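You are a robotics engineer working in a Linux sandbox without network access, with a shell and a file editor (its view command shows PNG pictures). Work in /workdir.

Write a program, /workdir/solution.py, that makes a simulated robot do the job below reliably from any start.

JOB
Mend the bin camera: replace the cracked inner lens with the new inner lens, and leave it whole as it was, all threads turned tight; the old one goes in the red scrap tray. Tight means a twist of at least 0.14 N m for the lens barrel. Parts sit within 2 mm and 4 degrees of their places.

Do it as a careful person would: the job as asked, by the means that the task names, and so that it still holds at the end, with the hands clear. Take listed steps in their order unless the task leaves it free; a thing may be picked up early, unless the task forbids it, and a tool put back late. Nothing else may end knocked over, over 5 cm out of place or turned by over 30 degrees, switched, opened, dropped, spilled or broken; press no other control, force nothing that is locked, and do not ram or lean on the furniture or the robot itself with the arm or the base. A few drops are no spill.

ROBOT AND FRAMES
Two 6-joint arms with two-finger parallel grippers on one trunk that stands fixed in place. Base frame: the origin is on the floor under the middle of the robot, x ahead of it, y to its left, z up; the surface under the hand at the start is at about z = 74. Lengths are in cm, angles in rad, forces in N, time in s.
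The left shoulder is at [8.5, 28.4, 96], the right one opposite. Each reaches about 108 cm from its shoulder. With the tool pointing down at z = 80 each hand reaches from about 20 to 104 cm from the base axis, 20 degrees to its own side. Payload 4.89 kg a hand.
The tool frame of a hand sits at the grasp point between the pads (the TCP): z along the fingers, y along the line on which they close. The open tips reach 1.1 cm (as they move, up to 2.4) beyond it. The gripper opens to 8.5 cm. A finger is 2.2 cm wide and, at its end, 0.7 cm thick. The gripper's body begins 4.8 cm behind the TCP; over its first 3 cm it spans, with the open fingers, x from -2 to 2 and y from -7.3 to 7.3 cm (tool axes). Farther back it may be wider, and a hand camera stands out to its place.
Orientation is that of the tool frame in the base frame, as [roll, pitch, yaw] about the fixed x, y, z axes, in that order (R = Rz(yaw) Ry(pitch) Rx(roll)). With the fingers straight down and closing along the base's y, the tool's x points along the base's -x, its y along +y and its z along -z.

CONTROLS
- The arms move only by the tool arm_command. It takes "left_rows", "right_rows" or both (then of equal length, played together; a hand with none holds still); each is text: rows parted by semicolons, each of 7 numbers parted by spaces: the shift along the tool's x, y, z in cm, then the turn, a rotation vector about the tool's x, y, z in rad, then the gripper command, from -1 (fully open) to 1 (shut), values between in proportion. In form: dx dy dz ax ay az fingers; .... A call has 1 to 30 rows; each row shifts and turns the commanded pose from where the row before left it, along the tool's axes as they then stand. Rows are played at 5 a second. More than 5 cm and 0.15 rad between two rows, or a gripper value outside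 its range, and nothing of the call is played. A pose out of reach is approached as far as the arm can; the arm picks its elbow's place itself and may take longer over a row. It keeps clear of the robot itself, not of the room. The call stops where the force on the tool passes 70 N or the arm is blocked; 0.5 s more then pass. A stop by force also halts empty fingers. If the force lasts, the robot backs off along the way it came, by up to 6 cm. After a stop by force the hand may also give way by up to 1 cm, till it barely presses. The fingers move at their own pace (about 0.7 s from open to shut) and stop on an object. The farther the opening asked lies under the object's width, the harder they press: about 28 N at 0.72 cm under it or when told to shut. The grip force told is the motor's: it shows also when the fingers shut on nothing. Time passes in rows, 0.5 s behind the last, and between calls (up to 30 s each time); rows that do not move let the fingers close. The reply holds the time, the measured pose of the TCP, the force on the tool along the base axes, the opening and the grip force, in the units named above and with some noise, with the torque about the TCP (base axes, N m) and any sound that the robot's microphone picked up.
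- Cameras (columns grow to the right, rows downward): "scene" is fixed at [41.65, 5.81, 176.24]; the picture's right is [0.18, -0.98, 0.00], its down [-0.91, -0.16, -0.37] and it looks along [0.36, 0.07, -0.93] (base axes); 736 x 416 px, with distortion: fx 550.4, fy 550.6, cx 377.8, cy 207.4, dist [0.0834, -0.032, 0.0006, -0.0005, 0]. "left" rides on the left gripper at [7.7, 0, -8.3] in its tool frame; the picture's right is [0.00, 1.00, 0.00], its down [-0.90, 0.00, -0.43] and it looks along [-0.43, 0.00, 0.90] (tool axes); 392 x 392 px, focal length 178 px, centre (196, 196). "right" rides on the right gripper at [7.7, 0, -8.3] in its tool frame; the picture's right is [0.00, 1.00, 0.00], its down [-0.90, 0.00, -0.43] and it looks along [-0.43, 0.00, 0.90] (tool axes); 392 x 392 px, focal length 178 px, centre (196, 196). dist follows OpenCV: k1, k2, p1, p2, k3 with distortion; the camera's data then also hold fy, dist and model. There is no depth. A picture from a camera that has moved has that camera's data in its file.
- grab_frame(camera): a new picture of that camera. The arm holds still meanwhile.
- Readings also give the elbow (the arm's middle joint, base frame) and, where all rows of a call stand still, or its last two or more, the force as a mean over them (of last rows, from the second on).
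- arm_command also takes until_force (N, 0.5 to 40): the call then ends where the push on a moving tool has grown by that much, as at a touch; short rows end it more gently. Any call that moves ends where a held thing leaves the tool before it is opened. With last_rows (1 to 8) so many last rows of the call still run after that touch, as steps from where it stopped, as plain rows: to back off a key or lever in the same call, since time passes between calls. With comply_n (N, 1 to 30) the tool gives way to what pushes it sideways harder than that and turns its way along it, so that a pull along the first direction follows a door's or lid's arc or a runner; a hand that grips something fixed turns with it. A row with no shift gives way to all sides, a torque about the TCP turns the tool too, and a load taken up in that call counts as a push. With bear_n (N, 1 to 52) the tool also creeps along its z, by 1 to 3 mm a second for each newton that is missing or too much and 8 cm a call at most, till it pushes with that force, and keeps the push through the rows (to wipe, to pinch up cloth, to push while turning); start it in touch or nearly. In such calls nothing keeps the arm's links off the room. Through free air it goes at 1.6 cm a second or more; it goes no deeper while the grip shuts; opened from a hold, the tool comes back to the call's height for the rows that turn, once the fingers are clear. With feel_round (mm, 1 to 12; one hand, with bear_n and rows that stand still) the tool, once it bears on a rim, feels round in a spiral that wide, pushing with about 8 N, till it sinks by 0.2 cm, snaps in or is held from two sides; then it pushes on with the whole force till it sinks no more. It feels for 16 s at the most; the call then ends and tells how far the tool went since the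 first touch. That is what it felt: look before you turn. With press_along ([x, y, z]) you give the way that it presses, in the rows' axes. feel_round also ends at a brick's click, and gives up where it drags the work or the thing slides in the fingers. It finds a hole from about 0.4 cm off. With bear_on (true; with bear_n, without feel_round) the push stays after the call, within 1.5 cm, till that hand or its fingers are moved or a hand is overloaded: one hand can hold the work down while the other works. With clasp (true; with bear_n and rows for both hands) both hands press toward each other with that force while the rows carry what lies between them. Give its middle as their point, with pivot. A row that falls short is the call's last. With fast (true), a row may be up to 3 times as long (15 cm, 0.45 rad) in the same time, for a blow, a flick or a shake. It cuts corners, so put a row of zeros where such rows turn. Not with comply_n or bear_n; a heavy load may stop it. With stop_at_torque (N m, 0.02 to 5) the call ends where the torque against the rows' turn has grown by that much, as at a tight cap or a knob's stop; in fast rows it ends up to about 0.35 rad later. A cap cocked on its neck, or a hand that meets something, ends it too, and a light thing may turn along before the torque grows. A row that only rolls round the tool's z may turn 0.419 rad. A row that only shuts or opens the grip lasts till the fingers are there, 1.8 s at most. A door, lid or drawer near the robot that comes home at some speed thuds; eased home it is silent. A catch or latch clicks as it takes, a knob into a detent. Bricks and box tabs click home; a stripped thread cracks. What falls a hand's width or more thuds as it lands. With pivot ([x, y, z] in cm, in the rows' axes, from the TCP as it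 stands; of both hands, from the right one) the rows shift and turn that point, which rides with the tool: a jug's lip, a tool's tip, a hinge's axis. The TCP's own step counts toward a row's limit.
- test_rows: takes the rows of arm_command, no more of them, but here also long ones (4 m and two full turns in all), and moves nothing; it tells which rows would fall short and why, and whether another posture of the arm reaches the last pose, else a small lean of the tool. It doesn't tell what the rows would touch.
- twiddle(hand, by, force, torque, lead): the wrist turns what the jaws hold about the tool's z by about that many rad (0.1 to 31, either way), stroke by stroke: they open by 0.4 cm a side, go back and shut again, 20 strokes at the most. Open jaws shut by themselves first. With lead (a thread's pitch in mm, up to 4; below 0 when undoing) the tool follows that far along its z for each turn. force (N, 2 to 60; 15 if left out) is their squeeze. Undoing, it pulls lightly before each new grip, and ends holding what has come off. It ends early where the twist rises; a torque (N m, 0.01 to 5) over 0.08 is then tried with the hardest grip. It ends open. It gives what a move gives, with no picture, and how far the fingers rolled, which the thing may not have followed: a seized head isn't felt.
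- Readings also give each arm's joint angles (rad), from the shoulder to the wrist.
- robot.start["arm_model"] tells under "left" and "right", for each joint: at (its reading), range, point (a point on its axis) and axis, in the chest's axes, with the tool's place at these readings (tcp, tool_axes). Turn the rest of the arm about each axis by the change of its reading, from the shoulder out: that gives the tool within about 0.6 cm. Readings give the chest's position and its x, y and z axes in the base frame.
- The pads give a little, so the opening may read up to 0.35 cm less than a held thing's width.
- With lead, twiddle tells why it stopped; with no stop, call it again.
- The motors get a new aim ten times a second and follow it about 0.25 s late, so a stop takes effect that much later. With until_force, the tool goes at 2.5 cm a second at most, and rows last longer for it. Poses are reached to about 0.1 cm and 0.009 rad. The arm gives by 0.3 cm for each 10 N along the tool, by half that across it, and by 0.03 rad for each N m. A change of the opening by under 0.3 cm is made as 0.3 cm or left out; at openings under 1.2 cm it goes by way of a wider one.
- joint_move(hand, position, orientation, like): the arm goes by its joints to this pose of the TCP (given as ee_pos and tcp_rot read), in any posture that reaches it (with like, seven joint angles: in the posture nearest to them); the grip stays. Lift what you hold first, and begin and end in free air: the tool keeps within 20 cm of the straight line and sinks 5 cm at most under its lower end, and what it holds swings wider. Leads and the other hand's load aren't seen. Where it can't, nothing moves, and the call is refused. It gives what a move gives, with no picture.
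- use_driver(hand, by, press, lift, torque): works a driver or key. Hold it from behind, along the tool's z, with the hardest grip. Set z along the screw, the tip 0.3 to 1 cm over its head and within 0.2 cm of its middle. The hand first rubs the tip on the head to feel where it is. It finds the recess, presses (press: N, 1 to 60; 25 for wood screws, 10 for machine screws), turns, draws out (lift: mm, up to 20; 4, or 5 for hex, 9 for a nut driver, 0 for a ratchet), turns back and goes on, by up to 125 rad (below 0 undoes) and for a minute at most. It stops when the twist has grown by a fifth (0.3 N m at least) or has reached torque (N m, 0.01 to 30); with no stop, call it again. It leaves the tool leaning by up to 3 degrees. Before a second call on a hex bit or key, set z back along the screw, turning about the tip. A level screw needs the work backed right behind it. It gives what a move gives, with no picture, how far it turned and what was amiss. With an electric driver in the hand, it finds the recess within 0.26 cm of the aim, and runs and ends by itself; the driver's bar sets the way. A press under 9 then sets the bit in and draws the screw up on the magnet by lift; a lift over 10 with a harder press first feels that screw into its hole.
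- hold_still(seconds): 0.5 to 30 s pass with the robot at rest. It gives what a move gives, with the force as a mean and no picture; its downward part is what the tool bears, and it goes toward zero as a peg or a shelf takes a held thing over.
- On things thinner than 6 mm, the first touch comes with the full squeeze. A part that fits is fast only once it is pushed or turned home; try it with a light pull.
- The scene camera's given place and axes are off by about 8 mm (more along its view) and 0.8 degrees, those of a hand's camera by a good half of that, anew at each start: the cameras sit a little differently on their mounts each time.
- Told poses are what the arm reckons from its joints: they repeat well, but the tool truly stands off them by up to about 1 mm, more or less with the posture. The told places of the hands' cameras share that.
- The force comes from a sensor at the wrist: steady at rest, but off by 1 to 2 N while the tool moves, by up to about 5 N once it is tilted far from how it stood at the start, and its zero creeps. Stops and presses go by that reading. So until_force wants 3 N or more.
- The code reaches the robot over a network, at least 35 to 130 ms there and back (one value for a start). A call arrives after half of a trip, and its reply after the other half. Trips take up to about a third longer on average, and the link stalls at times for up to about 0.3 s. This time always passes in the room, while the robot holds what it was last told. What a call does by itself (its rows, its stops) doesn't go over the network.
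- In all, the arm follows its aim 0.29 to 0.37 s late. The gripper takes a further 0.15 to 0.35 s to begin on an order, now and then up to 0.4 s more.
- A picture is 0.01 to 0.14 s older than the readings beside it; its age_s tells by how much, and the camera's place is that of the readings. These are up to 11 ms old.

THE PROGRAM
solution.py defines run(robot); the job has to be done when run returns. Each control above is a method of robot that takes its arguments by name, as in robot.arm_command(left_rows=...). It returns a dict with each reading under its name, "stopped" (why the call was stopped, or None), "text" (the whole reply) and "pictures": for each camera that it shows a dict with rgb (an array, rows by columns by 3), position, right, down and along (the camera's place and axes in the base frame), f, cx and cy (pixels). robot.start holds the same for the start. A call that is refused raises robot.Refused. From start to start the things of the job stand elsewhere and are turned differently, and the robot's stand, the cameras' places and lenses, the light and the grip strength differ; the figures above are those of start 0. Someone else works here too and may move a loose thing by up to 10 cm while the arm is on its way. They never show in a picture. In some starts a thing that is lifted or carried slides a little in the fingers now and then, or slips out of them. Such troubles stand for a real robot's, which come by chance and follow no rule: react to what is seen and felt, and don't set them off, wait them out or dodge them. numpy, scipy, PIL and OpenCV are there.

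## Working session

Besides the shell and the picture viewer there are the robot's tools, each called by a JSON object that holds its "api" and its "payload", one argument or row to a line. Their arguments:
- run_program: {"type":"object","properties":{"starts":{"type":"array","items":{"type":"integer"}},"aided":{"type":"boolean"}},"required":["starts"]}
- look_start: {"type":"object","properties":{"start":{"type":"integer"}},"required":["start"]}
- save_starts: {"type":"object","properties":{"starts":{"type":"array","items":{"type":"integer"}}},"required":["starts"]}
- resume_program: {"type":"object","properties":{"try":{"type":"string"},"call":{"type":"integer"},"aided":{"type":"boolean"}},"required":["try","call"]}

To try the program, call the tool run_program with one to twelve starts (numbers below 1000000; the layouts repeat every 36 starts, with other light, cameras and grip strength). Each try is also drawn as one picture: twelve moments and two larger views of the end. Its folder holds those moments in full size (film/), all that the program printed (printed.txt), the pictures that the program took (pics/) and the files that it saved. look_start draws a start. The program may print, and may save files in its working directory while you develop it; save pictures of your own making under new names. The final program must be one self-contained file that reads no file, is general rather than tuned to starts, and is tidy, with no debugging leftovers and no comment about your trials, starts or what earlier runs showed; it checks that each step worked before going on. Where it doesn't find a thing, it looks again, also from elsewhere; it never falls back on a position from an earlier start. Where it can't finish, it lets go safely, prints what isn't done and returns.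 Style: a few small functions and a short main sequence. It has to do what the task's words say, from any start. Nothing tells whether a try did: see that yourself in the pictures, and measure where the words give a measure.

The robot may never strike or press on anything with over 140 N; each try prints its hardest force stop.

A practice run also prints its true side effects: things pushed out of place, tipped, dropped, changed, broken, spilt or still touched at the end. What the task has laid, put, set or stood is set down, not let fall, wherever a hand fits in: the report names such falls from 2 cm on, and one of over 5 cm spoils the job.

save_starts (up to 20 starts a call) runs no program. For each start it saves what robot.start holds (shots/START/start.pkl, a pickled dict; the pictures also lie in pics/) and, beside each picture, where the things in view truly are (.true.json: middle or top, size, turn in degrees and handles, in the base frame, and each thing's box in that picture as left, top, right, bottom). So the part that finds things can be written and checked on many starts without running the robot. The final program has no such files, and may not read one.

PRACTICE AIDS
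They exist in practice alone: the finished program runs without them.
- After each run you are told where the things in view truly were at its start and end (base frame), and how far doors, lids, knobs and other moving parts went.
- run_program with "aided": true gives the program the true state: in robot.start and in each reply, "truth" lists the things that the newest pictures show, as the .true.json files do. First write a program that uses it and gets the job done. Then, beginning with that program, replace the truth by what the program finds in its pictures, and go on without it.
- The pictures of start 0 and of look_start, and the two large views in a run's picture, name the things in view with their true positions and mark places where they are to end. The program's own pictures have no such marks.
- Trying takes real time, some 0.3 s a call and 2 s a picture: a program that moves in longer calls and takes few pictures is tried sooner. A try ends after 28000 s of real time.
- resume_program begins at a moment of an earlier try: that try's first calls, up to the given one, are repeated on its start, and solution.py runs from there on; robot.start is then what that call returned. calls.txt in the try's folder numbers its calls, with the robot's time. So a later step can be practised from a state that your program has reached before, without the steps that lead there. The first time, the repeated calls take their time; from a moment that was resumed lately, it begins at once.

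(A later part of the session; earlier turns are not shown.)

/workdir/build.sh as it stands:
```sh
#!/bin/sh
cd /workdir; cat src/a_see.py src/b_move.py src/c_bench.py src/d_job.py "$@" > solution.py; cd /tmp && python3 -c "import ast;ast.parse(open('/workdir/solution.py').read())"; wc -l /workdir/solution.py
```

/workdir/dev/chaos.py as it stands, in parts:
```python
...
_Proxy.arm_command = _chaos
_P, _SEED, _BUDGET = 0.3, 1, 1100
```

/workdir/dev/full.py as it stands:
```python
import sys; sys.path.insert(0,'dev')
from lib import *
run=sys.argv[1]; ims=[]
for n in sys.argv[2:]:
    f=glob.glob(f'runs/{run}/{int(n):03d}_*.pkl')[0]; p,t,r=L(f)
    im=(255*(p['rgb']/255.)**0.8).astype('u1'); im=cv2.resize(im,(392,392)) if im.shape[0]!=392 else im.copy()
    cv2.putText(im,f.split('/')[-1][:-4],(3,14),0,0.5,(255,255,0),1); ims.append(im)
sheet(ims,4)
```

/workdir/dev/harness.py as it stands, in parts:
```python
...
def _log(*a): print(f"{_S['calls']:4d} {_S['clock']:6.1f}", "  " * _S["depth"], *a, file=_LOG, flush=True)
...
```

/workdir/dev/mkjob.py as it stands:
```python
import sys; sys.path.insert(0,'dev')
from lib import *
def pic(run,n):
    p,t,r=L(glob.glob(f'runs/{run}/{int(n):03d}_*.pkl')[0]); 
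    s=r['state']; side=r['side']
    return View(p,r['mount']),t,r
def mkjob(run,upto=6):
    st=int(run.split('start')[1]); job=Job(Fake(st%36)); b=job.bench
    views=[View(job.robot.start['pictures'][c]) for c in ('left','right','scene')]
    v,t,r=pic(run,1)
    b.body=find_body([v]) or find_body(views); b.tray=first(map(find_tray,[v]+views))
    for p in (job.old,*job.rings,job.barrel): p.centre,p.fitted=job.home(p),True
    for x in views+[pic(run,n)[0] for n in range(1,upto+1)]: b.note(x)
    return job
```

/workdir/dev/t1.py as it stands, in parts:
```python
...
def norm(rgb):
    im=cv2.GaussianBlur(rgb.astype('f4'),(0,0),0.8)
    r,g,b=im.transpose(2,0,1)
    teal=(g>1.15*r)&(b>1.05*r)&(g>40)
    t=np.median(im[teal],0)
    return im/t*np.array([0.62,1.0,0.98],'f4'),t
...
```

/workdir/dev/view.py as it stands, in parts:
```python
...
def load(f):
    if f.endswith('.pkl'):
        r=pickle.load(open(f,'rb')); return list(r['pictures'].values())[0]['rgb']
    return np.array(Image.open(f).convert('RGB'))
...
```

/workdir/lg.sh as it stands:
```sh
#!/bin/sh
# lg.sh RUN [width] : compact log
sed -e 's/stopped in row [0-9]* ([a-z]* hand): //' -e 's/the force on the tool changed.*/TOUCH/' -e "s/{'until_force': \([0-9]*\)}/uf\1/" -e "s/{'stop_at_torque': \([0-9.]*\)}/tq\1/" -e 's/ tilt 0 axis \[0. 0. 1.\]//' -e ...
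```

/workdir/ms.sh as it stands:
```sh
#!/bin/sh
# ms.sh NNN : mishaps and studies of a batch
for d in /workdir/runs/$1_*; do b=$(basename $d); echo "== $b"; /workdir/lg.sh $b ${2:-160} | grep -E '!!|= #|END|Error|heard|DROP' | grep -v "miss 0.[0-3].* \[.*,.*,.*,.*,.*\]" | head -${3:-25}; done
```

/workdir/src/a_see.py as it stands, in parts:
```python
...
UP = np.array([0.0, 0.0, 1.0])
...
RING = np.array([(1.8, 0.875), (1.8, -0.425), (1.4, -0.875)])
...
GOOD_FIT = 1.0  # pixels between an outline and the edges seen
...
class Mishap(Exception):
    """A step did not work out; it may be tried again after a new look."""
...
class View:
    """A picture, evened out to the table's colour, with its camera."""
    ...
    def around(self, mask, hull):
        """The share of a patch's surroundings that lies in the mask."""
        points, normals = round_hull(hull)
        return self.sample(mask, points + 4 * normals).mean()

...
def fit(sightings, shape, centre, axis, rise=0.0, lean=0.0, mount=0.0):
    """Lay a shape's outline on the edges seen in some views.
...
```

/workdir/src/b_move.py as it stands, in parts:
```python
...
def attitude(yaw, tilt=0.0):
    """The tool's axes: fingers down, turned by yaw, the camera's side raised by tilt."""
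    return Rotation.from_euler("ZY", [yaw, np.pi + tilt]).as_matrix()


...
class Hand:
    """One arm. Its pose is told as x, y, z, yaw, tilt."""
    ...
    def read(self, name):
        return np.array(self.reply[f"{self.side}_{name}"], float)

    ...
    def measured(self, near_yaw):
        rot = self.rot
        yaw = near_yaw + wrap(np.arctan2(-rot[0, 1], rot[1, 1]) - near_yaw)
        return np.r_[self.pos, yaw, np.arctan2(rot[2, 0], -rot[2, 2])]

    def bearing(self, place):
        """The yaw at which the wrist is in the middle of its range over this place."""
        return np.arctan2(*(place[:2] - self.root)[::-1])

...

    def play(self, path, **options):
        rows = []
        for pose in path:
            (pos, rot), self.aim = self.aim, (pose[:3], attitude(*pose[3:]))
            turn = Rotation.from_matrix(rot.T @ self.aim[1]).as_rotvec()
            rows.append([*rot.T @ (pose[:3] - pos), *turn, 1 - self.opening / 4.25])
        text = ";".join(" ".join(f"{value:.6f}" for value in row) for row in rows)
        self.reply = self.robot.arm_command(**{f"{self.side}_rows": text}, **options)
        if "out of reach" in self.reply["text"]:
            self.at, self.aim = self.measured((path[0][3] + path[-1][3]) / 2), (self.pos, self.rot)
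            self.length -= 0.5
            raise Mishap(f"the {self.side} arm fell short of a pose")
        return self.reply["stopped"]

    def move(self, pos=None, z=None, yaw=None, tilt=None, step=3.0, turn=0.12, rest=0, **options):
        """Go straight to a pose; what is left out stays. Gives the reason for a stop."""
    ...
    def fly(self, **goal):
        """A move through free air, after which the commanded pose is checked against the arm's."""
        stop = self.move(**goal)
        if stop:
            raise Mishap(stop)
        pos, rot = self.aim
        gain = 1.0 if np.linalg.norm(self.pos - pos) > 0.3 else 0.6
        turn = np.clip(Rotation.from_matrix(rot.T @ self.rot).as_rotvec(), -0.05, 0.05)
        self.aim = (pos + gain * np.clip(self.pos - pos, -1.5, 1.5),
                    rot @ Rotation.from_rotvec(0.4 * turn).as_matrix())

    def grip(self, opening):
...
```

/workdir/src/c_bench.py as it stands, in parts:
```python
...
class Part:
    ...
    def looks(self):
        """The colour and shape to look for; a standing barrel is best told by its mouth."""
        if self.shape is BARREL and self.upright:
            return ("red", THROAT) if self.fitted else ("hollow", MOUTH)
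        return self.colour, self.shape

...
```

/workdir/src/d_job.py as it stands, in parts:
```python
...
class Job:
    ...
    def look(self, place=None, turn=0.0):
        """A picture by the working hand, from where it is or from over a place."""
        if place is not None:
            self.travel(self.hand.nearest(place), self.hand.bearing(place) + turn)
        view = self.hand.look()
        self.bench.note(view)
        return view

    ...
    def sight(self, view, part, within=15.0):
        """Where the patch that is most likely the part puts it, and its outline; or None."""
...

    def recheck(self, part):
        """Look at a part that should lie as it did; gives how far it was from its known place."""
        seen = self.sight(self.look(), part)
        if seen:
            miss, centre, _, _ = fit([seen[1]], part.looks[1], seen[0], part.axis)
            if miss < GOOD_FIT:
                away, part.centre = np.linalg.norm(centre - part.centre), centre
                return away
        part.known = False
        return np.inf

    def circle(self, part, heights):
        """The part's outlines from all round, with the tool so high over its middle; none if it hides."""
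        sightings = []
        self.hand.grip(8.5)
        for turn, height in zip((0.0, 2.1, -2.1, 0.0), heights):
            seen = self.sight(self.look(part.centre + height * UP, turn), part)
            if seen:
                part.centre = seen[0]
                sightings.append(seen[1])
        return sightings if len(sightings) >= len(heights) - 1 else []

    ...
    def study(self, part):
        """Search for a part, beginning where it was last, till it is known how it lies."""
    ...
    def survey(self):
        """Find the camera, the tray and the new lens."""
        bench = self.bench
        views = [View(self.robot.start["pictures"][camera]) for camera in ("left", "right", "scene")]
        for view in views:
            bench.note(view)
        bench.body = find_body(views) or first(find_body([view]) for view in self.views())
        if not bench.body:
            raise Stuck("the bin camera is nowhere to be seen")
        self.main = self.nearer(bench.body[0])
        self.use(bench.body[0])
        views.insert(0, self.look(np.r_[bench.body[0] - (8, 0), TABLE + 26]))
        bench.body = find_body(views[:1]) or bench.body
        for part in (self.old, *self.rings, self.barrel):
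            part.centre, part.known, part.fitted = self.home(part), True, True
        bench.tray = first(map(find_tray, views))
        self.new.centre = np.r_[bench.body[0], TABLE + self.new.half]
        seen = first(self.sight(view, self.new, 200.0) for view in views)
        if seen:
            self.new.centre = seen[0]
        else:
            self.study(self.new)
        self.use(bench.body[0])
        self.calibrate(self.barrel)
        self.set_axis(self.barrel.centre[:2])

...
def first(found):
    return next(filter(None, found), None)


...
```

```bash
cd /workdir && python3 - <<'E'
def sub(f,a,b,n=1):
    s=open(f).read(); assert s.count(a)==1,(f,a,s.count(a)); open(f,'w').write(s.replace(a,b))
B='src/b_move.py'
sub(B,'''            self.at, self.aim = self.measured((path[0][3] + path[-1][3]) / 2), (self.pos, self.rot)
            self.length -= 0.5
            raise Mishap(f"the {self.side} arm fell short of a pose")
''','''            self.length -= 0.5
            self.abandon(f"the {self.side} arm fell short of a pose")
''')
sub(B,'''    def play(self, path, **options):
''','''    def abandon(self, reason):
        """Give up a move, and go on from where the arm really is."""
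        self.at, self.aim = self.measured(self.bearing(self.pos)), (self.pos, self.rot)
        raise Mishap(reason)

    def play(self, path, **options):
''')
sub(B,'''        stop = self.move(**goal)
        if stop:
            raise Mishap(stop)
        pos, rot = self.aim
        gain = 1.0 if np.linalg.norm(self.pos - pos) > 0.3 else 0.6
        turn = np.clip(Rotation.from_matrix(rot.T @ self.rot).as_rotvec(), -0.05, 0.05)
        self.aim = (pos + gain * np.clip(self.pos - pos, -1.5, 1.5),
                    rot @ Rotation.from_rotvec(0.4 * turn).as_matrix())
''','''        stop = self.move(**goal)
        pos, rot = self.aim
        shift, turn = self.pos - pos, Rotation.from_matrix(rot.T @ self.rot).as_rotvec()
        if stop or np.linalg.norm(shift) > 1.5 or np.linalg.norm(turn) > 0.1:
            self.abandon(stop or f"the {self.side} arm is not where it was sent")
        gain = 1.0 if np.linalg.norm(shift) > 0.3 else 0.6
        self.aim = pos + gain * shift, rot @ Rotation.from_rotvec(0.4 * turn).as_matrix()
''')
E
cat >> dev/harness.py <<'E'
_fly = Hand.fly
def _fly2(self, **g):
    _fly(self, **g)
    d = np.linalg.norm(self.pos - self.at[:3]); a = np.linalg.norm(Rotation.from_matrix(attitude(*self.at[3:]).T @ self.rot).as_rotvec())
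    if d > 0.4 or a > 0.03: _log("OFF %.2f cm %.3f rad" % (d, a))
Hand.fly = _fly2
E
sed -i 's/_P, _SEED, _BUDGET = 0.3, 1, 1100/_P, _SEED, _BUDGET = 0.3, 1, 1000/' dev/chaos.py; sed -n '/def play/,/def grip/p' src/b_move.py; ./build.sh dev/harness.py
```

```text
    def play(self, path, **options):
        rows = []
        for pose in path:
            (pos, rot), self.aim = self.aim, (pose[:3], attitude(*pose[3:]))
            turn = Rotation.from_matrix(rot.T @ self.aim[1]).as_rotvec()
            rows.append([*rot.T @ (pose[:3] - pos), *turn, 1 - self.opening / 4.25])
        text = ";".join(" ".join(f"{value:.6f}" for value in row) for row in rows)
        self.reply = self.robot.arm_command(**{f"{self.side}_rows": text}, **options)
        if "out of reach" in self.reply["text"]:
            self.length -= 0.5
            self.abandon(f"the {self.side} arm fell short of a pose")
        return self.reply["stopped"]

    def move(self, pos=None, z=None, yaw=None, tilt=None, step=3.0, turn=0.12, rest=0, **options):
        """Go straight to a pose; what is left out stays. Gives the reason for a stop."""
        start, goal = self.at, self.at.copy()
        for index, value in ((slice(3), pos), (2, z), (3, yaw), (4, tilt)):
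            if value is not None:
                goal[index] = value
        change = goal - start
        count = int(max(np.linalg.norm(change[:3]) / step, np.linalg.norm(change[3:]) / turn)) + 1
        path = list(np.linspace(start, goal, count + 1)) + [goal] * rest
        for first in range(0, len(path), 30):
            stop = self.play(path[first:first + 30], **options)
            if stop:
                weighted = change * (1, 1, 1, 100, 100)
                done = (self.measured(start[3] + change[3] / 2) - start) @ weighted
                self.at = start + change * np.clip(done / (change @ weighted + 1e-9), 0, 1)
                self.aim = self.at[:3], attitude(*self.at[3:])
                return stop
        self.at = goal
        return None

    def fly(self, **goal):
        """A move through free air, after which the commanded pose is checked against the arm's."""
        stop = self.move(**goal)
        pos, rot = self.aim
        shift, turn = self.pos - pos, Rotation.from_matrix(rot.T @ self.rot).as_rotvec()
        if stop or np.linalg.norm(shift) > 1.5 or np.linalg.norm(turn) > 0.1:
            self.abandon(stop or f"the {self.side} arm is not where it was sent")
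        gain = 1.0 if np.linalg.norm(shift) > 0.3 else 0.6
        self.aim = pos + gain * shift, rot @ Rotation.from_rotvec(0.4 * turn).as_matrix()

    def grip(self, opening):
1114 /workdir/solution.py
```

{"api": "run_program", "payload": {
  "starts": [15,16,17,18,20,21,22,23,24,25,26,27],
  "aided": true
}}

```text
start 15: the program ran to its end; ended at 534 s after 292 calls; force stops 0; side effects: none; picture: runs/020_start15/film.png
truly, at the start (base frame, cm): inner lens middle [63.6, 29.3, 74.9], turned -3.0 degrees; light filter middle [72.5, 5.0, 84.1], turned -90.0 degrees; lens barrel middle [72.5, 5.0, 82.0], turned -90.0 degrees; red scrap tray top [75.5, -30.0, 74.4], turned 90.0 degrees
truly, at the end (base frame, cm): light filter middle [72.5, 5.0, 84.1], turned -32.0 degrees; lens barrel middle [72.5, 5.0, 82.0], turned 127.0 degrees; cracked inner lens middle [75.2, -30.0, 75.3], turned -116.0 degrees; red scrap tray top [75.5, -30.0, 74.4], turned 90.0 degrees
The new lens is fitted, the barrel is tight and the cracked lens is in the tray.

start 16: the program ran to its end; ended at 603 s after 323 calls; force stops 0; side effects: none; picture: runs/020_start16/film.png
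truly, at the start (base frame, cm): inner lens middle [84.5, 23.5, 74.9], turned 180.0 degrees; light filter middle [87.5, 5.0, 84.1], turned -90.0 degrees; lens barrel middle [87.5, 5.0, 82.0], turned -90.0 degrees; red scrap tray top [90.5, -30.0, 74.4], turned 90.0 degrees; scrap tray middle [90.5, -30.0, 75.5], turned -90.0 degrees
truly, at the end (base frame, cm): light filter middle [87.5, 5.0, 84.1], turned -50.0 degrees; lens barrel middle [87.5, 5.0, 82.0], turned 125.0 degrees; cracked inner lens middle [90.2, -29.9, 75.3], turned -69.0 degrees; red scrap tray top [90.5, -30.0, 74.4], turned 90.0 degrees
The new lens is fitted, the barrel is tight and the cracked lens is in the tray.

start 17: the program ran to its end; ended at 858 s after 421 calls; force stops 0; side effects: none; picture: runs/020_start17/film.png
truly, at the start (base frame, cm): inner lens middle [74.8, 26.1, 74.9], turned 151.0 degrees; light filter middle [72.5, 10.0, 84.1], turned -90.0 degrees; lens barrel middle [72.5, 10.0, 82.0], turned -90.0 degrees; red scrap tray top [75.5, -25.0, 74.4], turned 90.0 degrees; scrap tray middle [75.5, -25.0, 75.5], turned -90.0 degrees
truly, at the end (base frame, cm): light filter middle [72.5, 10.0, 84.1], turned -52.0 degrees; lens barrel middle [72.5, 10.0, 82.0], turned 19.0 degrees; cracked inner lens middle [75.3, -24.9, 75.3], turned -114.0 degrees; red scrap tray top [75.5, -25.0, 74.4], turned 90.0 degrees
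The new lens is fitted, the barrel is tight and the cracked lens is in the tray.

start 18: the program ran to its end; ended at 567 s after 315 calls; force stops 0; side effects: none; picture: runs/020_start18/film.png
truly, at the start (base frame, cm): inner lens middle [88.7, 8.2, 74.9], turned -46.0 degrees; light filter middle [77.5, -5.0, 84.1], turned -90.0 degrees; lens barrel middle [77.5, -5.0, 82.0], turned -90.0 degrees; red scrap tray top [80.5, -40.0, 74.4], turned 90.0 degrees
truly, at the end (base frame, cm): inner lens middle [77.5, -4.9, 80.2], turned -170.0 degrees; light filter middle [77.5, -4.9, 84.1], turned -90.0 degrees; lens barrel middle [77.5, -5.0, 82.0], turned 124.0 degrees; cracked inner lens middle [80.3, -39.9, 75.3], turned -115.0 degrees; red scrap tray top [80.5, -40.0, 74.4], turned 90.0 degrees
The new lens is fitted, the barrel is tight and the cracked lens is in the tray.

start 20: the program ran to its end; ended at 553 s after 297 calls; force stops 0; side effects: none; picture: runs/020_start20/film.png
truly, at the start (base frame, cm): inner lens middle [59.6, 6.5, 74.9], turned 149.0 degrees; light filter middle [72.5, 10.0, 84.1], turned -90.0 degrees; lens barrel middle [72.5, 10.0, 82.0], turned -90.0 degrees; red scrap tray top [75.5, -25.0, 74.4], turned 90.0 degrees; scrap tray middle [75.5, -25.0, 75.5], turned -90.0 degrees
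truly, at the end (base frame, cm): light filter middle [72.6, 10.0, 84.1], turned -56.0 degrees; lens barrel middle [72.5, 10.0, 82.0], turned 128.0 degrees; cracked inner lens middle [75.5, -25.0, 75.3], turned -114.0 degrees; red scrap tray top [75.5, -25.0, 74.4], turned 90.0 degrees
The new lens is fitted, the barrel is tight and the cracked lens is in the tray.

start 21: the program ran to its end; ended at 568 s after 294 calls; force stops 0; side effects: none; picture: runs/020_start21/film.png
truly, at the start (base frame, cm): inner lens middle [58.7, 14.7, 74.9], turned -156.0 degrees; light filter middle [72.5, 5.0, 84.1], turned -90.0 degrees; lens barrel middle [72.5, 5.0, 82.0], turned -90.0 degrees; red scrap tray top [75.5, -30.0, 74.4], turned 90.0 degrees
truly, at the end (base frame, cm): light filter middle [72.5, 4.9, 84.1], turned -79.0 degrees; lens barrel middle [72.5, 5.0, 82.0], turned 127.0 degrees; cracked inner lens middle [75.3, -30.0, 75.3], turned -116.0 degrees; red scrap tray top [75.5, -30.0, 74.4], turned 90.0 degrees
The new lens is fitted, the barrel is tight and the cracked lens is in the tray.

start 22: the program ran to its end; ended at 851 s after 436 calls; force stops 0; side effects: none; picture: runs/020_start22/film.png
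truly, at the start (base frame, cm): inner lens middle [71.8, 14.5, 74.9], turned 76.0 degrees; light filter middle [82.5, 5.0, 84.1], turned -90.0 degrees; lens barrel middle [82.5, 5.0, 82.0], turned -90.0 degrees; red scrap tray top [85.5, -30.0, 74.4], turned 90.0 degrees
truly, at the end (base frame, cm): light filter middle [82.5, 5.0, 84.1], turned -54.0 degrees; lens barrel middle [82.5, 5.0, 82.0], turned 0.0 degrees; cracked inner lens middle [85.3, -29.9, 75.3], turned -112.0 degrees; red scrap tray top [85.5, -30.0, 74.4], turned 90.0 degrees
The new lens is fitted, the barrel is tight and the cracked lens is in the tray.

start 23: the program ran to its end; ended at 577 s after 317 calls; force stops 0; side effects: none; picture: runs/020_start23/film.png
truly, at the start (base frame, cm): inner lens middle [79.1, 15.8, 74.9], turned -89.0 degrees; light filter middle [72.5, 0.0, 84.1], turned -90.0 degrees; lens barrel middle [72.5, 0.0, 82.0], turned -90.0 degrees; red scrap tray top [75.5, -35.0, 74.4], turned 90.0 degrees; scrap tray middle [75.5, -35.0, 75.5], turned -90.0 degrees
truly, at the end (base frame, cm): inner lens middle [72.5, 0.0, 80.2], turned -167.0 degrees; outer lens middle [72.5, 0.0, 82.8], turned -50.0 degrees; light filter middle [72.5, 0.0, 84.1], turned -137.0 degrees; lens barrel middle [72.5, 0.0, 82.0], turned 126.0 degrees; cracked inner lens middle [75.5, -35.0, 75.3], turned -122.0 degrees; red scrap tray top [75.5, -35.0, 74.4], turned 90.0 degrees; scrap tray middle [75.5, -35.0, 75.5], turned -90.0 degrees
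The new lens is fitted, the barrel is tight and the cracked lens is in the tray.

start 24: the program ran to its end; ended at 594 s after 317 calls; force stops 0; side effects: none; picture: runs/020_start24/film.png
truly, at the start (base frame, cm): inner lens middle [82.4, 11.9, 74.9], turned -158.0 degrees; light filter middle [87.5, -5.0, 84.1], turned -90.0 degrees; lens barrel middle [87.5, -5.0, 82.0], turned -90.0 degrees; red scrap tray top [90.5, -40.0, 74.4], turned 90.0 degrees; scrap tray middle [90.5, -40.0, 75.5], turned -90.0 degrees
truly, at the end (base frame, cm): inner lens middle [87.5, -4.9, 80.2], turned -78.0 degrees; iris ring middle [87.5, -5.0, 81.5], turned -130.0 degrees; outer lens middle [87.5, -5.0, 82.8], turned -66.0 degrees; light filter middle [87.5, -4.9, 84.1], turned -84.0 degrees; lens barrel middle [87.5, -5.0, 82.0], turned 117.0 degrees; cracked inner lens middle [90.3, -40.0, 75.3], turned -113.0 degrees; red scrap tray top [90.5, -40.0, 74.4], turned 90.0 degrees
The new lens is fitted, the barrel is tight and the cracked lens is in the tray.

start 25: the program ran to its end; ended at 643 s after 343 calls; force stops 0; side effects: none; picture: runs/020_start25/film.png
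truly, at the start (base frame, cm): inner lens middle [76.0, 23.2, 74.9], turned 19.0 degrees; light filter middle [77.5, 0.0, 84.1], turned -90.0 degrees; lens barrel middle [77.5, 0.0, 82.0], turned -90.0 degrees; red scrap tray top [80.5, -35.0, 74.4], turned 90.0 degrees; leaflet middle [98.4, 12.6, 87.3], turned -86.0 degrees
truly, at the end (base frame, cm): inner lens middle [77.5, 0.0, 80.2], turned -26.0 degrees; outer lens middle [77.6, 0.0, 82.8], turned -55.0 degrees; light filter middle [77.5, 0.0, 84.1], turned -147.0 degrees; lens barrel middle [77.5, 0.0, 82.0], turned 124.0 degrees; cracked inner lens middle [80.4, -35.1, 75.3], turned -116.0 degrees; red scrap tray top [80.5, -35.0, 74.4], turned 90.0 degrees
The new lens is fitted, the barrel is tight and the cracked lens is in the tray.

start 26: the program ran to its end; ended at 578 s after 324 calls; force stops 0; side effects: none; picture: runs/020_start26/film.png
truly, at the start (base frame, cm): inner lens middle [93.3, 19.1, 74.9], turned 126.0 degrees; light filter middle [87.5, 5.0, 84.1], turned -90.0 degrees; lens barrel middle [87.5, 5.0, 82.0], turned -90.0 degrees; red scrap tray top [90.5, -30.0, 74.4], turned 90.0 degrees; scrap tray middle [90.5, -30.0, 75.5], turned -90.0 degrees
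truly, at the end (base frame, cm): light filter middle [87.5, 5.0, 84.1], turned -50.0 degrees; lens barrel middle [87.5, 5.0, 82.0], turned 126.0 degrees; cracked inner lens middle [90.3, -29.9, 75.3], turned 143.0 degrees; red scrap tray top [90.5, -30.0, 74.4], turned 90.0 degrees
The new lens is fitted, the barrel is tight and the cracked lens is in the tray.

start 27: the program ran to its end; ended at 588 s after 318 calls; force stops 0; side effects: none; picture: runs/020_start27/film.png
truly, at the start (base frame, cm): inner lens middle [86.9, 4.3, 74.9], turned 77.0 degrees; light filter middle [77.5, 0.0, 84.1], turned -90.0 degrees; lens barrel middle [77.5, 0.0, 82.0], turned -90.0 degrees; red scrap tray top [80.5, -35.0, 74.4], turned 90.0 degrees; scrap tray middle [80.5, -35.0, 75.5], turned -90.0 degrees
truly, at the end (base frame, cm): inner lens middle [77.5, 0.1, 80.2], turned 21.0 degrees; iris ring middle [77.5, 0.1, 81.5], turned -56.0 degrees; light filter middle [77.5, 0.0, 84.1], turned -147.0 degrees; lens barrel middle [77.5, 0.0, 82.0], turned 127.0 degrees; cracked inner lens middle [80.4, -35.0, 75.3], turned -115.0 degrees; red scrap tray top [80.5, -35.0, 74.4], turned 90.0 degrees
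The new lens is fitted, the barrel is tight and the cracked lens is in the tray.
```

```bash
cd /workdir && ./ms.sh 020 170 14 | grep -v END; grep -h OFF runs/020_*/log.txt | wc -l; grep -h OFF runs/020_*/log.txt | sort -k4 -n | tail -5
```

```text
== 020_start15
== 020_start16
== 020_start17
  57 132.9 > l  [61.2, 9.94, 92.42] F [0.5, -0.4, 1.0] Mz 0.01 w 0.52 the held thing left the tool; ['heard: thud']
  57 132.9 !! Mishap the held thing left the tool; the commanded pose is now the measured one
  79 177.6 = #13 miss 0.42 err [0.04 -0. -0.17] true [56.3 8.6 76.3] tilt 90 axis [-0.99 -0.13 0.01] 
 251 475.7 > l  [60.02, 19.94, 88.55] F [0.8, 0.2, 0.1] Mz 0.0 w 0.0 the held thing left the tool;  ['heard: thud']
 251 475.7 !! Mishap the held thing left the tool; the commanded pose is now the measured one
 285 553.6 = #70 miss 0.07 err [-0.02 -0.03 -0.03] true [45.7 30.5 74.9] 
 328 641.1 = #84 miss 0.34 err [0.06 -0.02 0.02] true [56.3 8.6 76.3] tilt 90 axis [-0.99 -0.13 -0.01] 
 363 722.4 = #91 miss 0.46 err [0.03 0.02 -0.05] true [52.5 8.1 77.4] 
== 020_start18
== 020_start20
== 020_start21
== 020_start22
  15 30.2 = #5 miss 0.40 err [0.02 0.01 0. ] true [82.5 5. 82. ] [-0.534, 0.468, 1.091, 0.001, -0.005, 0.001]
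 252 445.5 > l  [76.99, 5.0, 92.4] F [-0.3, -1.1, 0.1] Mz 0.01 w 0.71 the held thing left the tool; ['heard: thud']
 252 445.5 !! Mishap the held thing left the tool; the commanded pose is now the measured one
 275 493.5 = #64 miss 0.32 err [-0.03 0.08 -0.07] true [61.3 2.1 76.3] tilt 90 axis [-0.11 -0.99 0.02] 
 301 552.2 = #73 miss 0.32 err [-0.04 0.07 -0.08] true [61.3 2.1 76.3] tilt 90 axis [-0.11 -0.99 0.01] 
 337 636.4 = #80 miss 0.59 err [-0.06 0.01 -0.05] true [62.7 3.6 77.4] 
 348 655.8 > l  [65.4, 3.76, 92.37] F [-0.7, -1.1, 0.4] Mz 0.02 w 0.0 the held thing left the tool;  ['heard: thud']
 348 655.8 !! Mishap the held thing left the tool; the commanded pose is now the measured one
 371 701.1 = #90 miss 0.68 err [0.01 0.01 -0.05] true [59.1 2.4 77.4] 
== 020_start23
== 020_start24
== 020_start25
  16 32.2 = #5 miss 0.44 err [0.06 -0.03 0. ] true [77.5 0. 82. ] [-0.029, 0.303, 0.123, -0.001, 0.004, 0.001]
 165 310.9 !! Mishap the new lens is not to be seen clearly
 188 362.4 = #41 miss 0.10 err [0. 0.07 -0.03] true [76. 23.2 74.9] 
== 020_start26
== 020_start27
  16 31.8 = #5 miss 0.40 err [0.01 0.02 0. ] true [77.5 0. 82. ] [-0.027, -0.26, -0.272, 0.003, -0.003, 0.001]
0
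```

View /workdir/runs/020_start17/film.png

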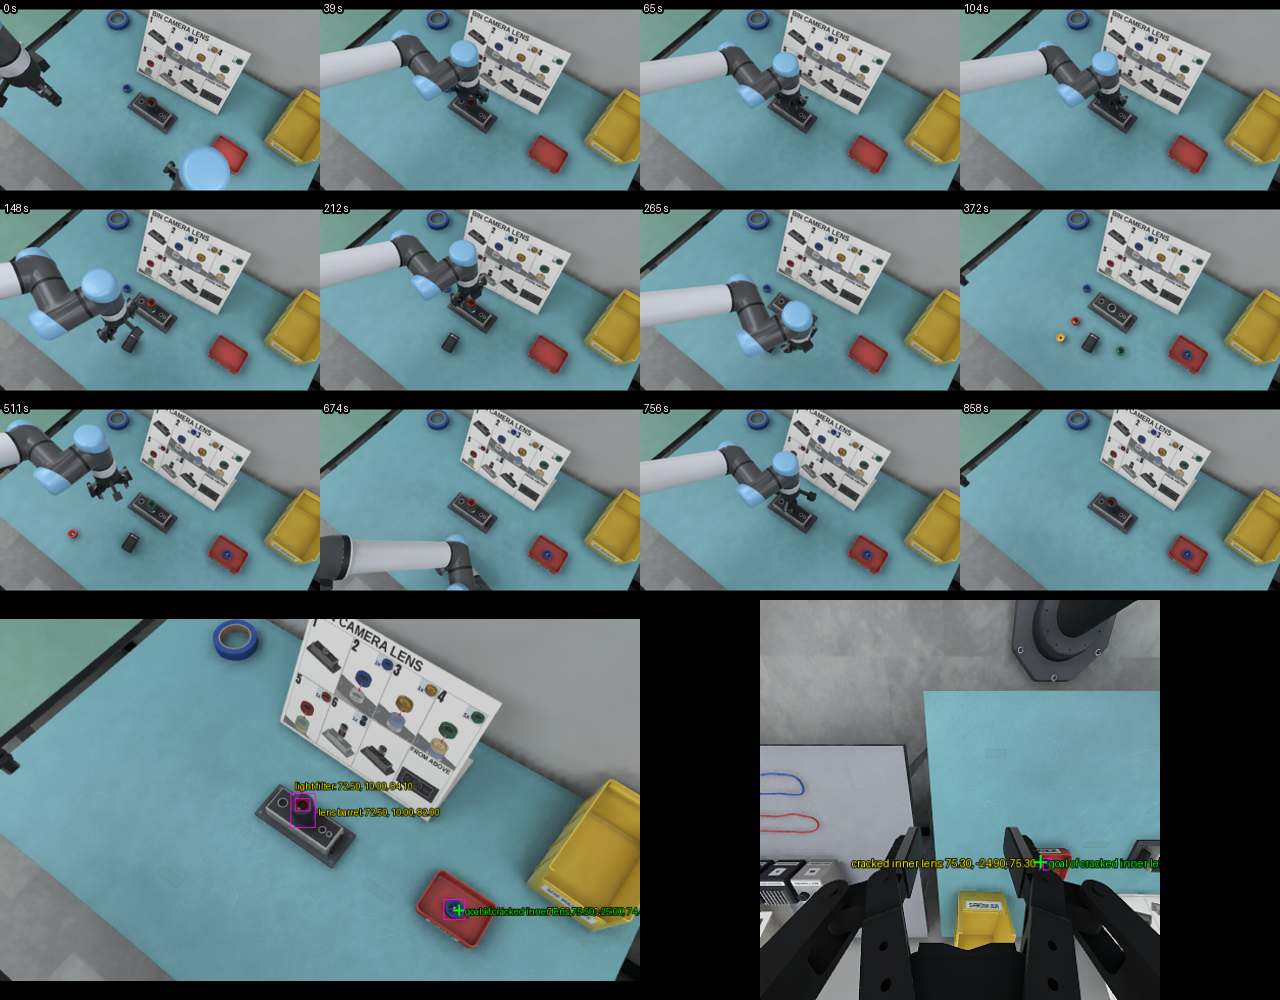

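```bash
cd /workdir && ./lg.sh 020_start25 170 | grep -B12 -A8 "not to be seen clearly"; python3 dev/full.py 020_start25 30 31 32 33 34 35 36 37
```

```text
 131 250.4 > r uf5 [77.5, 0.05, 82.24] F [0.7, 0.5, 0.7] Mz 0.01 w 6.4 
 132 250.4 see#25 cracked lens away 0.06 miss 0.13 err [-0.02 -0.02 0. ] true [77.5 0. 80.2]
 133 251.7 close_on r cracked lens
 135 253.6 see#26 cracked lens away 0.04 miss 0.16 err [-0.03 0.02 0. ] true [77.5 0. 80.2]
 138 258.9 put_down r cracked lens [80.34 -35.03]
 140 264.0 > r uf3 [80.31, -35.09, 77.28] F [0.3, -0.6, 1.6] Mz 0.01 w 3.6 the force on the tool change 
 142 265.6 see#28 cracked lens away 0.01 miss 0.10 err [-0.06 0.04 -0.02] true [80.4 -35.1 75.3]
 146 270.2 build r
 146 270.2 take_off_barrel r
 146 270.2 seat r new lens
 146 270.2 approach r new lens right
 148 277.2 calibrate l new lens
 165 310.9 !! Mishap the new lens is not to be seen clearly
 165 310.9 free_hand l
 167 313.2 take_stock l
 167 313.2 study l new lens
 188 362.4 = #41 miss 0.10 err [0. 0.07 -0.03] true [76. 23.2 74.9] 
 188 362.4 build l
 188 362.4 take_off_barrel l
 188 362.4 seat l new lens
 188 362.4 approach l new lens right
```

View /workdir/pics/v.png

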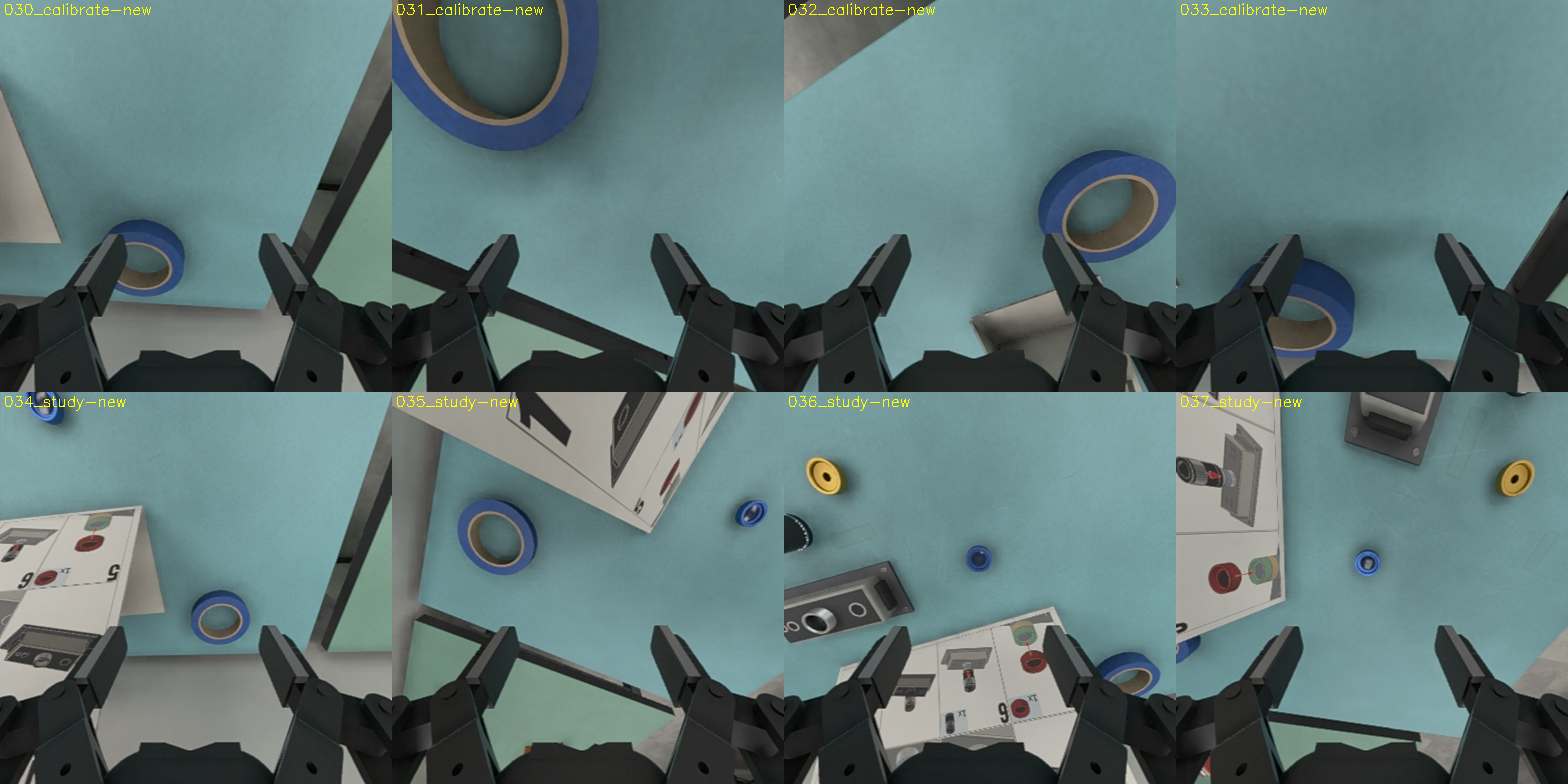

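```bash
cd /workdir && cat > dev/newlens.py <<'E'
import sys; sys.path.insert(0,'dev')
from mkjob import *
for run in sorted(glob.glob('runs/020_*')+glob.glob('runs/018_*')+glob.glob('runs/019_*')):
    run=run[5:]; job=mkjob(run,1); b=job.bench; part=job.new
    st=int(run.split('start')[1]); 
    tr=next(x for x in json.load(open(glob.glob(f'shots/{st}/pics/*scene.true.json')[0]))['things'] if x['name']=='inner lens') if 0 else None
    views=[pic(run,1)[0]]+[View(job.robot.start['pictures'][c]) for c in ('left','right','scene')]
    part.centre=np.r_[b.body[0],74.875]; out=[]
    for v in views:
        s=job.sight(v,part,200)
        if s:
            h=cv2.convexHull(s[1][1].astype('f4'))[:,0].astype(float)
            out.append(f"{s[0][:2].round(0)} m{fit([s[1]],RING,s[0],UP)[0]:.2f} t{v.around(v.table,h):.2f}")
        else: out.append('-')
    print(run,out)
E
python3 dev/newlens.py
```

```text
018_start0 ['[76. 43.] m0.08 t1.00', '[76. 43.] m0.04 t1.00', '[76. 44.] m0.08 t1.00', '[77. 43.] m0.03 t1.00']
018_start19 ['[84.  7.] m0.65 t0.53', '[84.  7.] m0.09 t0.69', '-', '[85.  6.] m0.12 t0.76']
018_start3 ['[61. 19.] m0.03 t1.00', '[62. 18.] m0.02 t1.00', '[61. 18.] m0.04 t1.00', '[61. 20.] m0.06 t1.00']
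018_start32 ['-', '[59. 34.] m0.05 t1.00', '-', '[61. 33.] m0.42 t0.67']
018_start5 ['[76. 32.] m0.02 t1.00', '[77. 32.] m0.08 t1.00', '[76. 32.] m0.14 t1.00', '[80. 32.] m0.04 t1.00']
018_start7 ['[ 87. -12.] m0.03 t1.00', '[ 88. -13.] m0.49 t0.65', '[ 87. -11.] m0.27 t0.74', '[ 85. -11.] m0.13 t0.87']
019_start10 ['[70. 33.] m0.11 t1.00', '[71. 32.] m0.07 t1.00', '-', '[70. 32.] m0.03 t1.00']
019_start11 ['[76. 11.] m0.25 t1.00', '[77. 10.] m0.05 t1.00', '[77. 12.] m0.08 t1.00', '[78. 10.] m0.02 t1.00']
019_start12 ['[73. 13.] m0.03 t1.00', '[73. 13.] m0.04 t1.00', '-', '[72. 12.] m0.03 t1.00']
019_start13 ['-', '[64. 32.] m0.04 t1.00', '[65. 32.] m0.09 t1.00', '[64. 32.] m0.03 t1.00']
019_start14 ['[79. 28.] m0.07 t1.00', '[80. 27.] m0.06 t1.00', '[79. 28.] m0.09 t1.00', '[78. 27.] m0.02 t1.00']
019_start9 ['[85. 28.] m0.05 t1.00', '[85. 28.] m0.04 t1.00', '-', '[86. 28.] m0.03 t1.00']
020_start15 ['-', '[64. 29.] m0.06 t1.00', '[64. 29.] m0.05 t1.00', '[63. 30.] m0.09 t0.86']
020_start16 ['[84. 24.] m0.06 t1.00', '[84. 23.] m0.09 t1.00', '[84. 24.] m0.11 t1.00', '[85. 24.] m0.02 t1.00']
020_start17 ['[75. 27.] m0.03 t1.00', '[75. 26.] m0.04 t1.00', '[75. 27.] m0.10 t1.00', '[74. 27.] m0.03 t1.00']
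020_start18 ['[90. 10.] m0.03 t1.00', '[89.  8.] m0.06 t1.00', '-', '[88.  8.] m0.02 t1.00']
020_start20 ['[59.  7.] m0.05 t1.00', '[59.  7.] m0.04 t1.00', '[59.  7.] m0.02 t1.00', '[60.  6.] m0.90 t0.60']
020_start21 ['[58. 15.] m0.05 t1.00', '[59. 14.] m0.02 t1.00', '[59. 16.] m0.07 t1.00', '[58. 15.] m0.05 t1.00']
020_start22 ['[71. 16.] m0.16 t1.00', '[71. 15.] m0.04 t1.00', '[72. 14.] m0.14 t1.00', '[72. 16.] m0.03 t1.00']
020_start23 ['[80. 16.] m0.09 t1.00', '[79. 16.] m0.09 t1.00', '[79. 15.] m0.21 t0.85', '[81. 16.] m0.06 t1.00']
020_start24 ['[82. 12.] m0.06 t1.00', '[83. 12.] m0.03 t1.00', '[82. 12.] m0.15 t0.88', '[81. 12.] m0.02 t1.00']
020_start25 ['[106.  52.] m0.36 t0.55', '[76. 23.] m0.02 t1.00', '[76. 24.] m0.15 t1.00', '[78. 23.] m0.04 t1.00']
020_start26 ['[93. 19.] m0.05 t1.00', '[94. 18.] m0.08 t1.00', '[93. 20.] m0.08 t0.95', '[92. 18.] m0.03 t1.00']
020_start27 ['[88.  5.] m0.07 t0.71', '[87.  4.] m0.07 t0.98', '[87.  4.] m0.10 t1.00', '[87.  3.] m0.02 t1.00']
```

```bash
cd /workdir && python3 - <<'E'
def sub(f,a,b,n=1):
    s=open(f).read(); assert s.count(a)==1,(f,a,s.count(a)); open(f,'w').write(s.replace(a,b))
D='src/d_job.py'
sub(D,'''    def recheck(self, part):
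        """Look at a part that should lie as it did; gives how far it was from its known place."""
        seen = self.sight(self.look(), part)
        if seen:
            miss, centre, _, _ = fit([seen[1]], part.looks[1], seen[0], part.axis)
            if miss < GOOD_FIT:
                away, part.centre = np.linalg.norm(centre - part.centre), centre
                return away
        part.known = False
        return np.inf
''','''    def locate(self, view, part, within=15.0, tolerance=GOOD_FIT):
        """Whether a view shows the part lying the way it did; if so, its place is noted."""
        seen = self.sight(view, part, within)
        if not seen:
            return False
        miss, centre, _, _ = fit([seen[1]], part.looks[1], seen[0], part.axis)
        if miss < tolerance:
            part.centre = centre
        return miss < tolerance

    def recheck(self, part):
        """Look at a part again; gives how far it is from its known place."""
        before = part.centre
        if self.locate(self.look(), part):
            return np.linalg.norm(part.centre - before)
        part.known = False
        return np.inf
''')
sub(D,'''        seen = first(self.sight(view, self.new, 200.0) for view in views)
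        if seen:
            self.new.centre = seen[0]
        else:
            self.study(self.new)
''','''        if not any(self.locate(view, self.new, 60.0, 0.2 * GOOD_FIT) for view in views):
            self.study(self.new)
''')
sub(D,'''        for turn, height in zip((0.0, 2.1, -2.1, 0.0), heights):
            seen =''','''        for turn, height in zip((0.0, 2.1, -2.1, 0.0), heights):
            if height < heights[0] and not sightings:
                break
            seen =''')
E
./build.sh dev/harness.py dev/chaos.py
```

```text
1143 /workdir/solution.py
```

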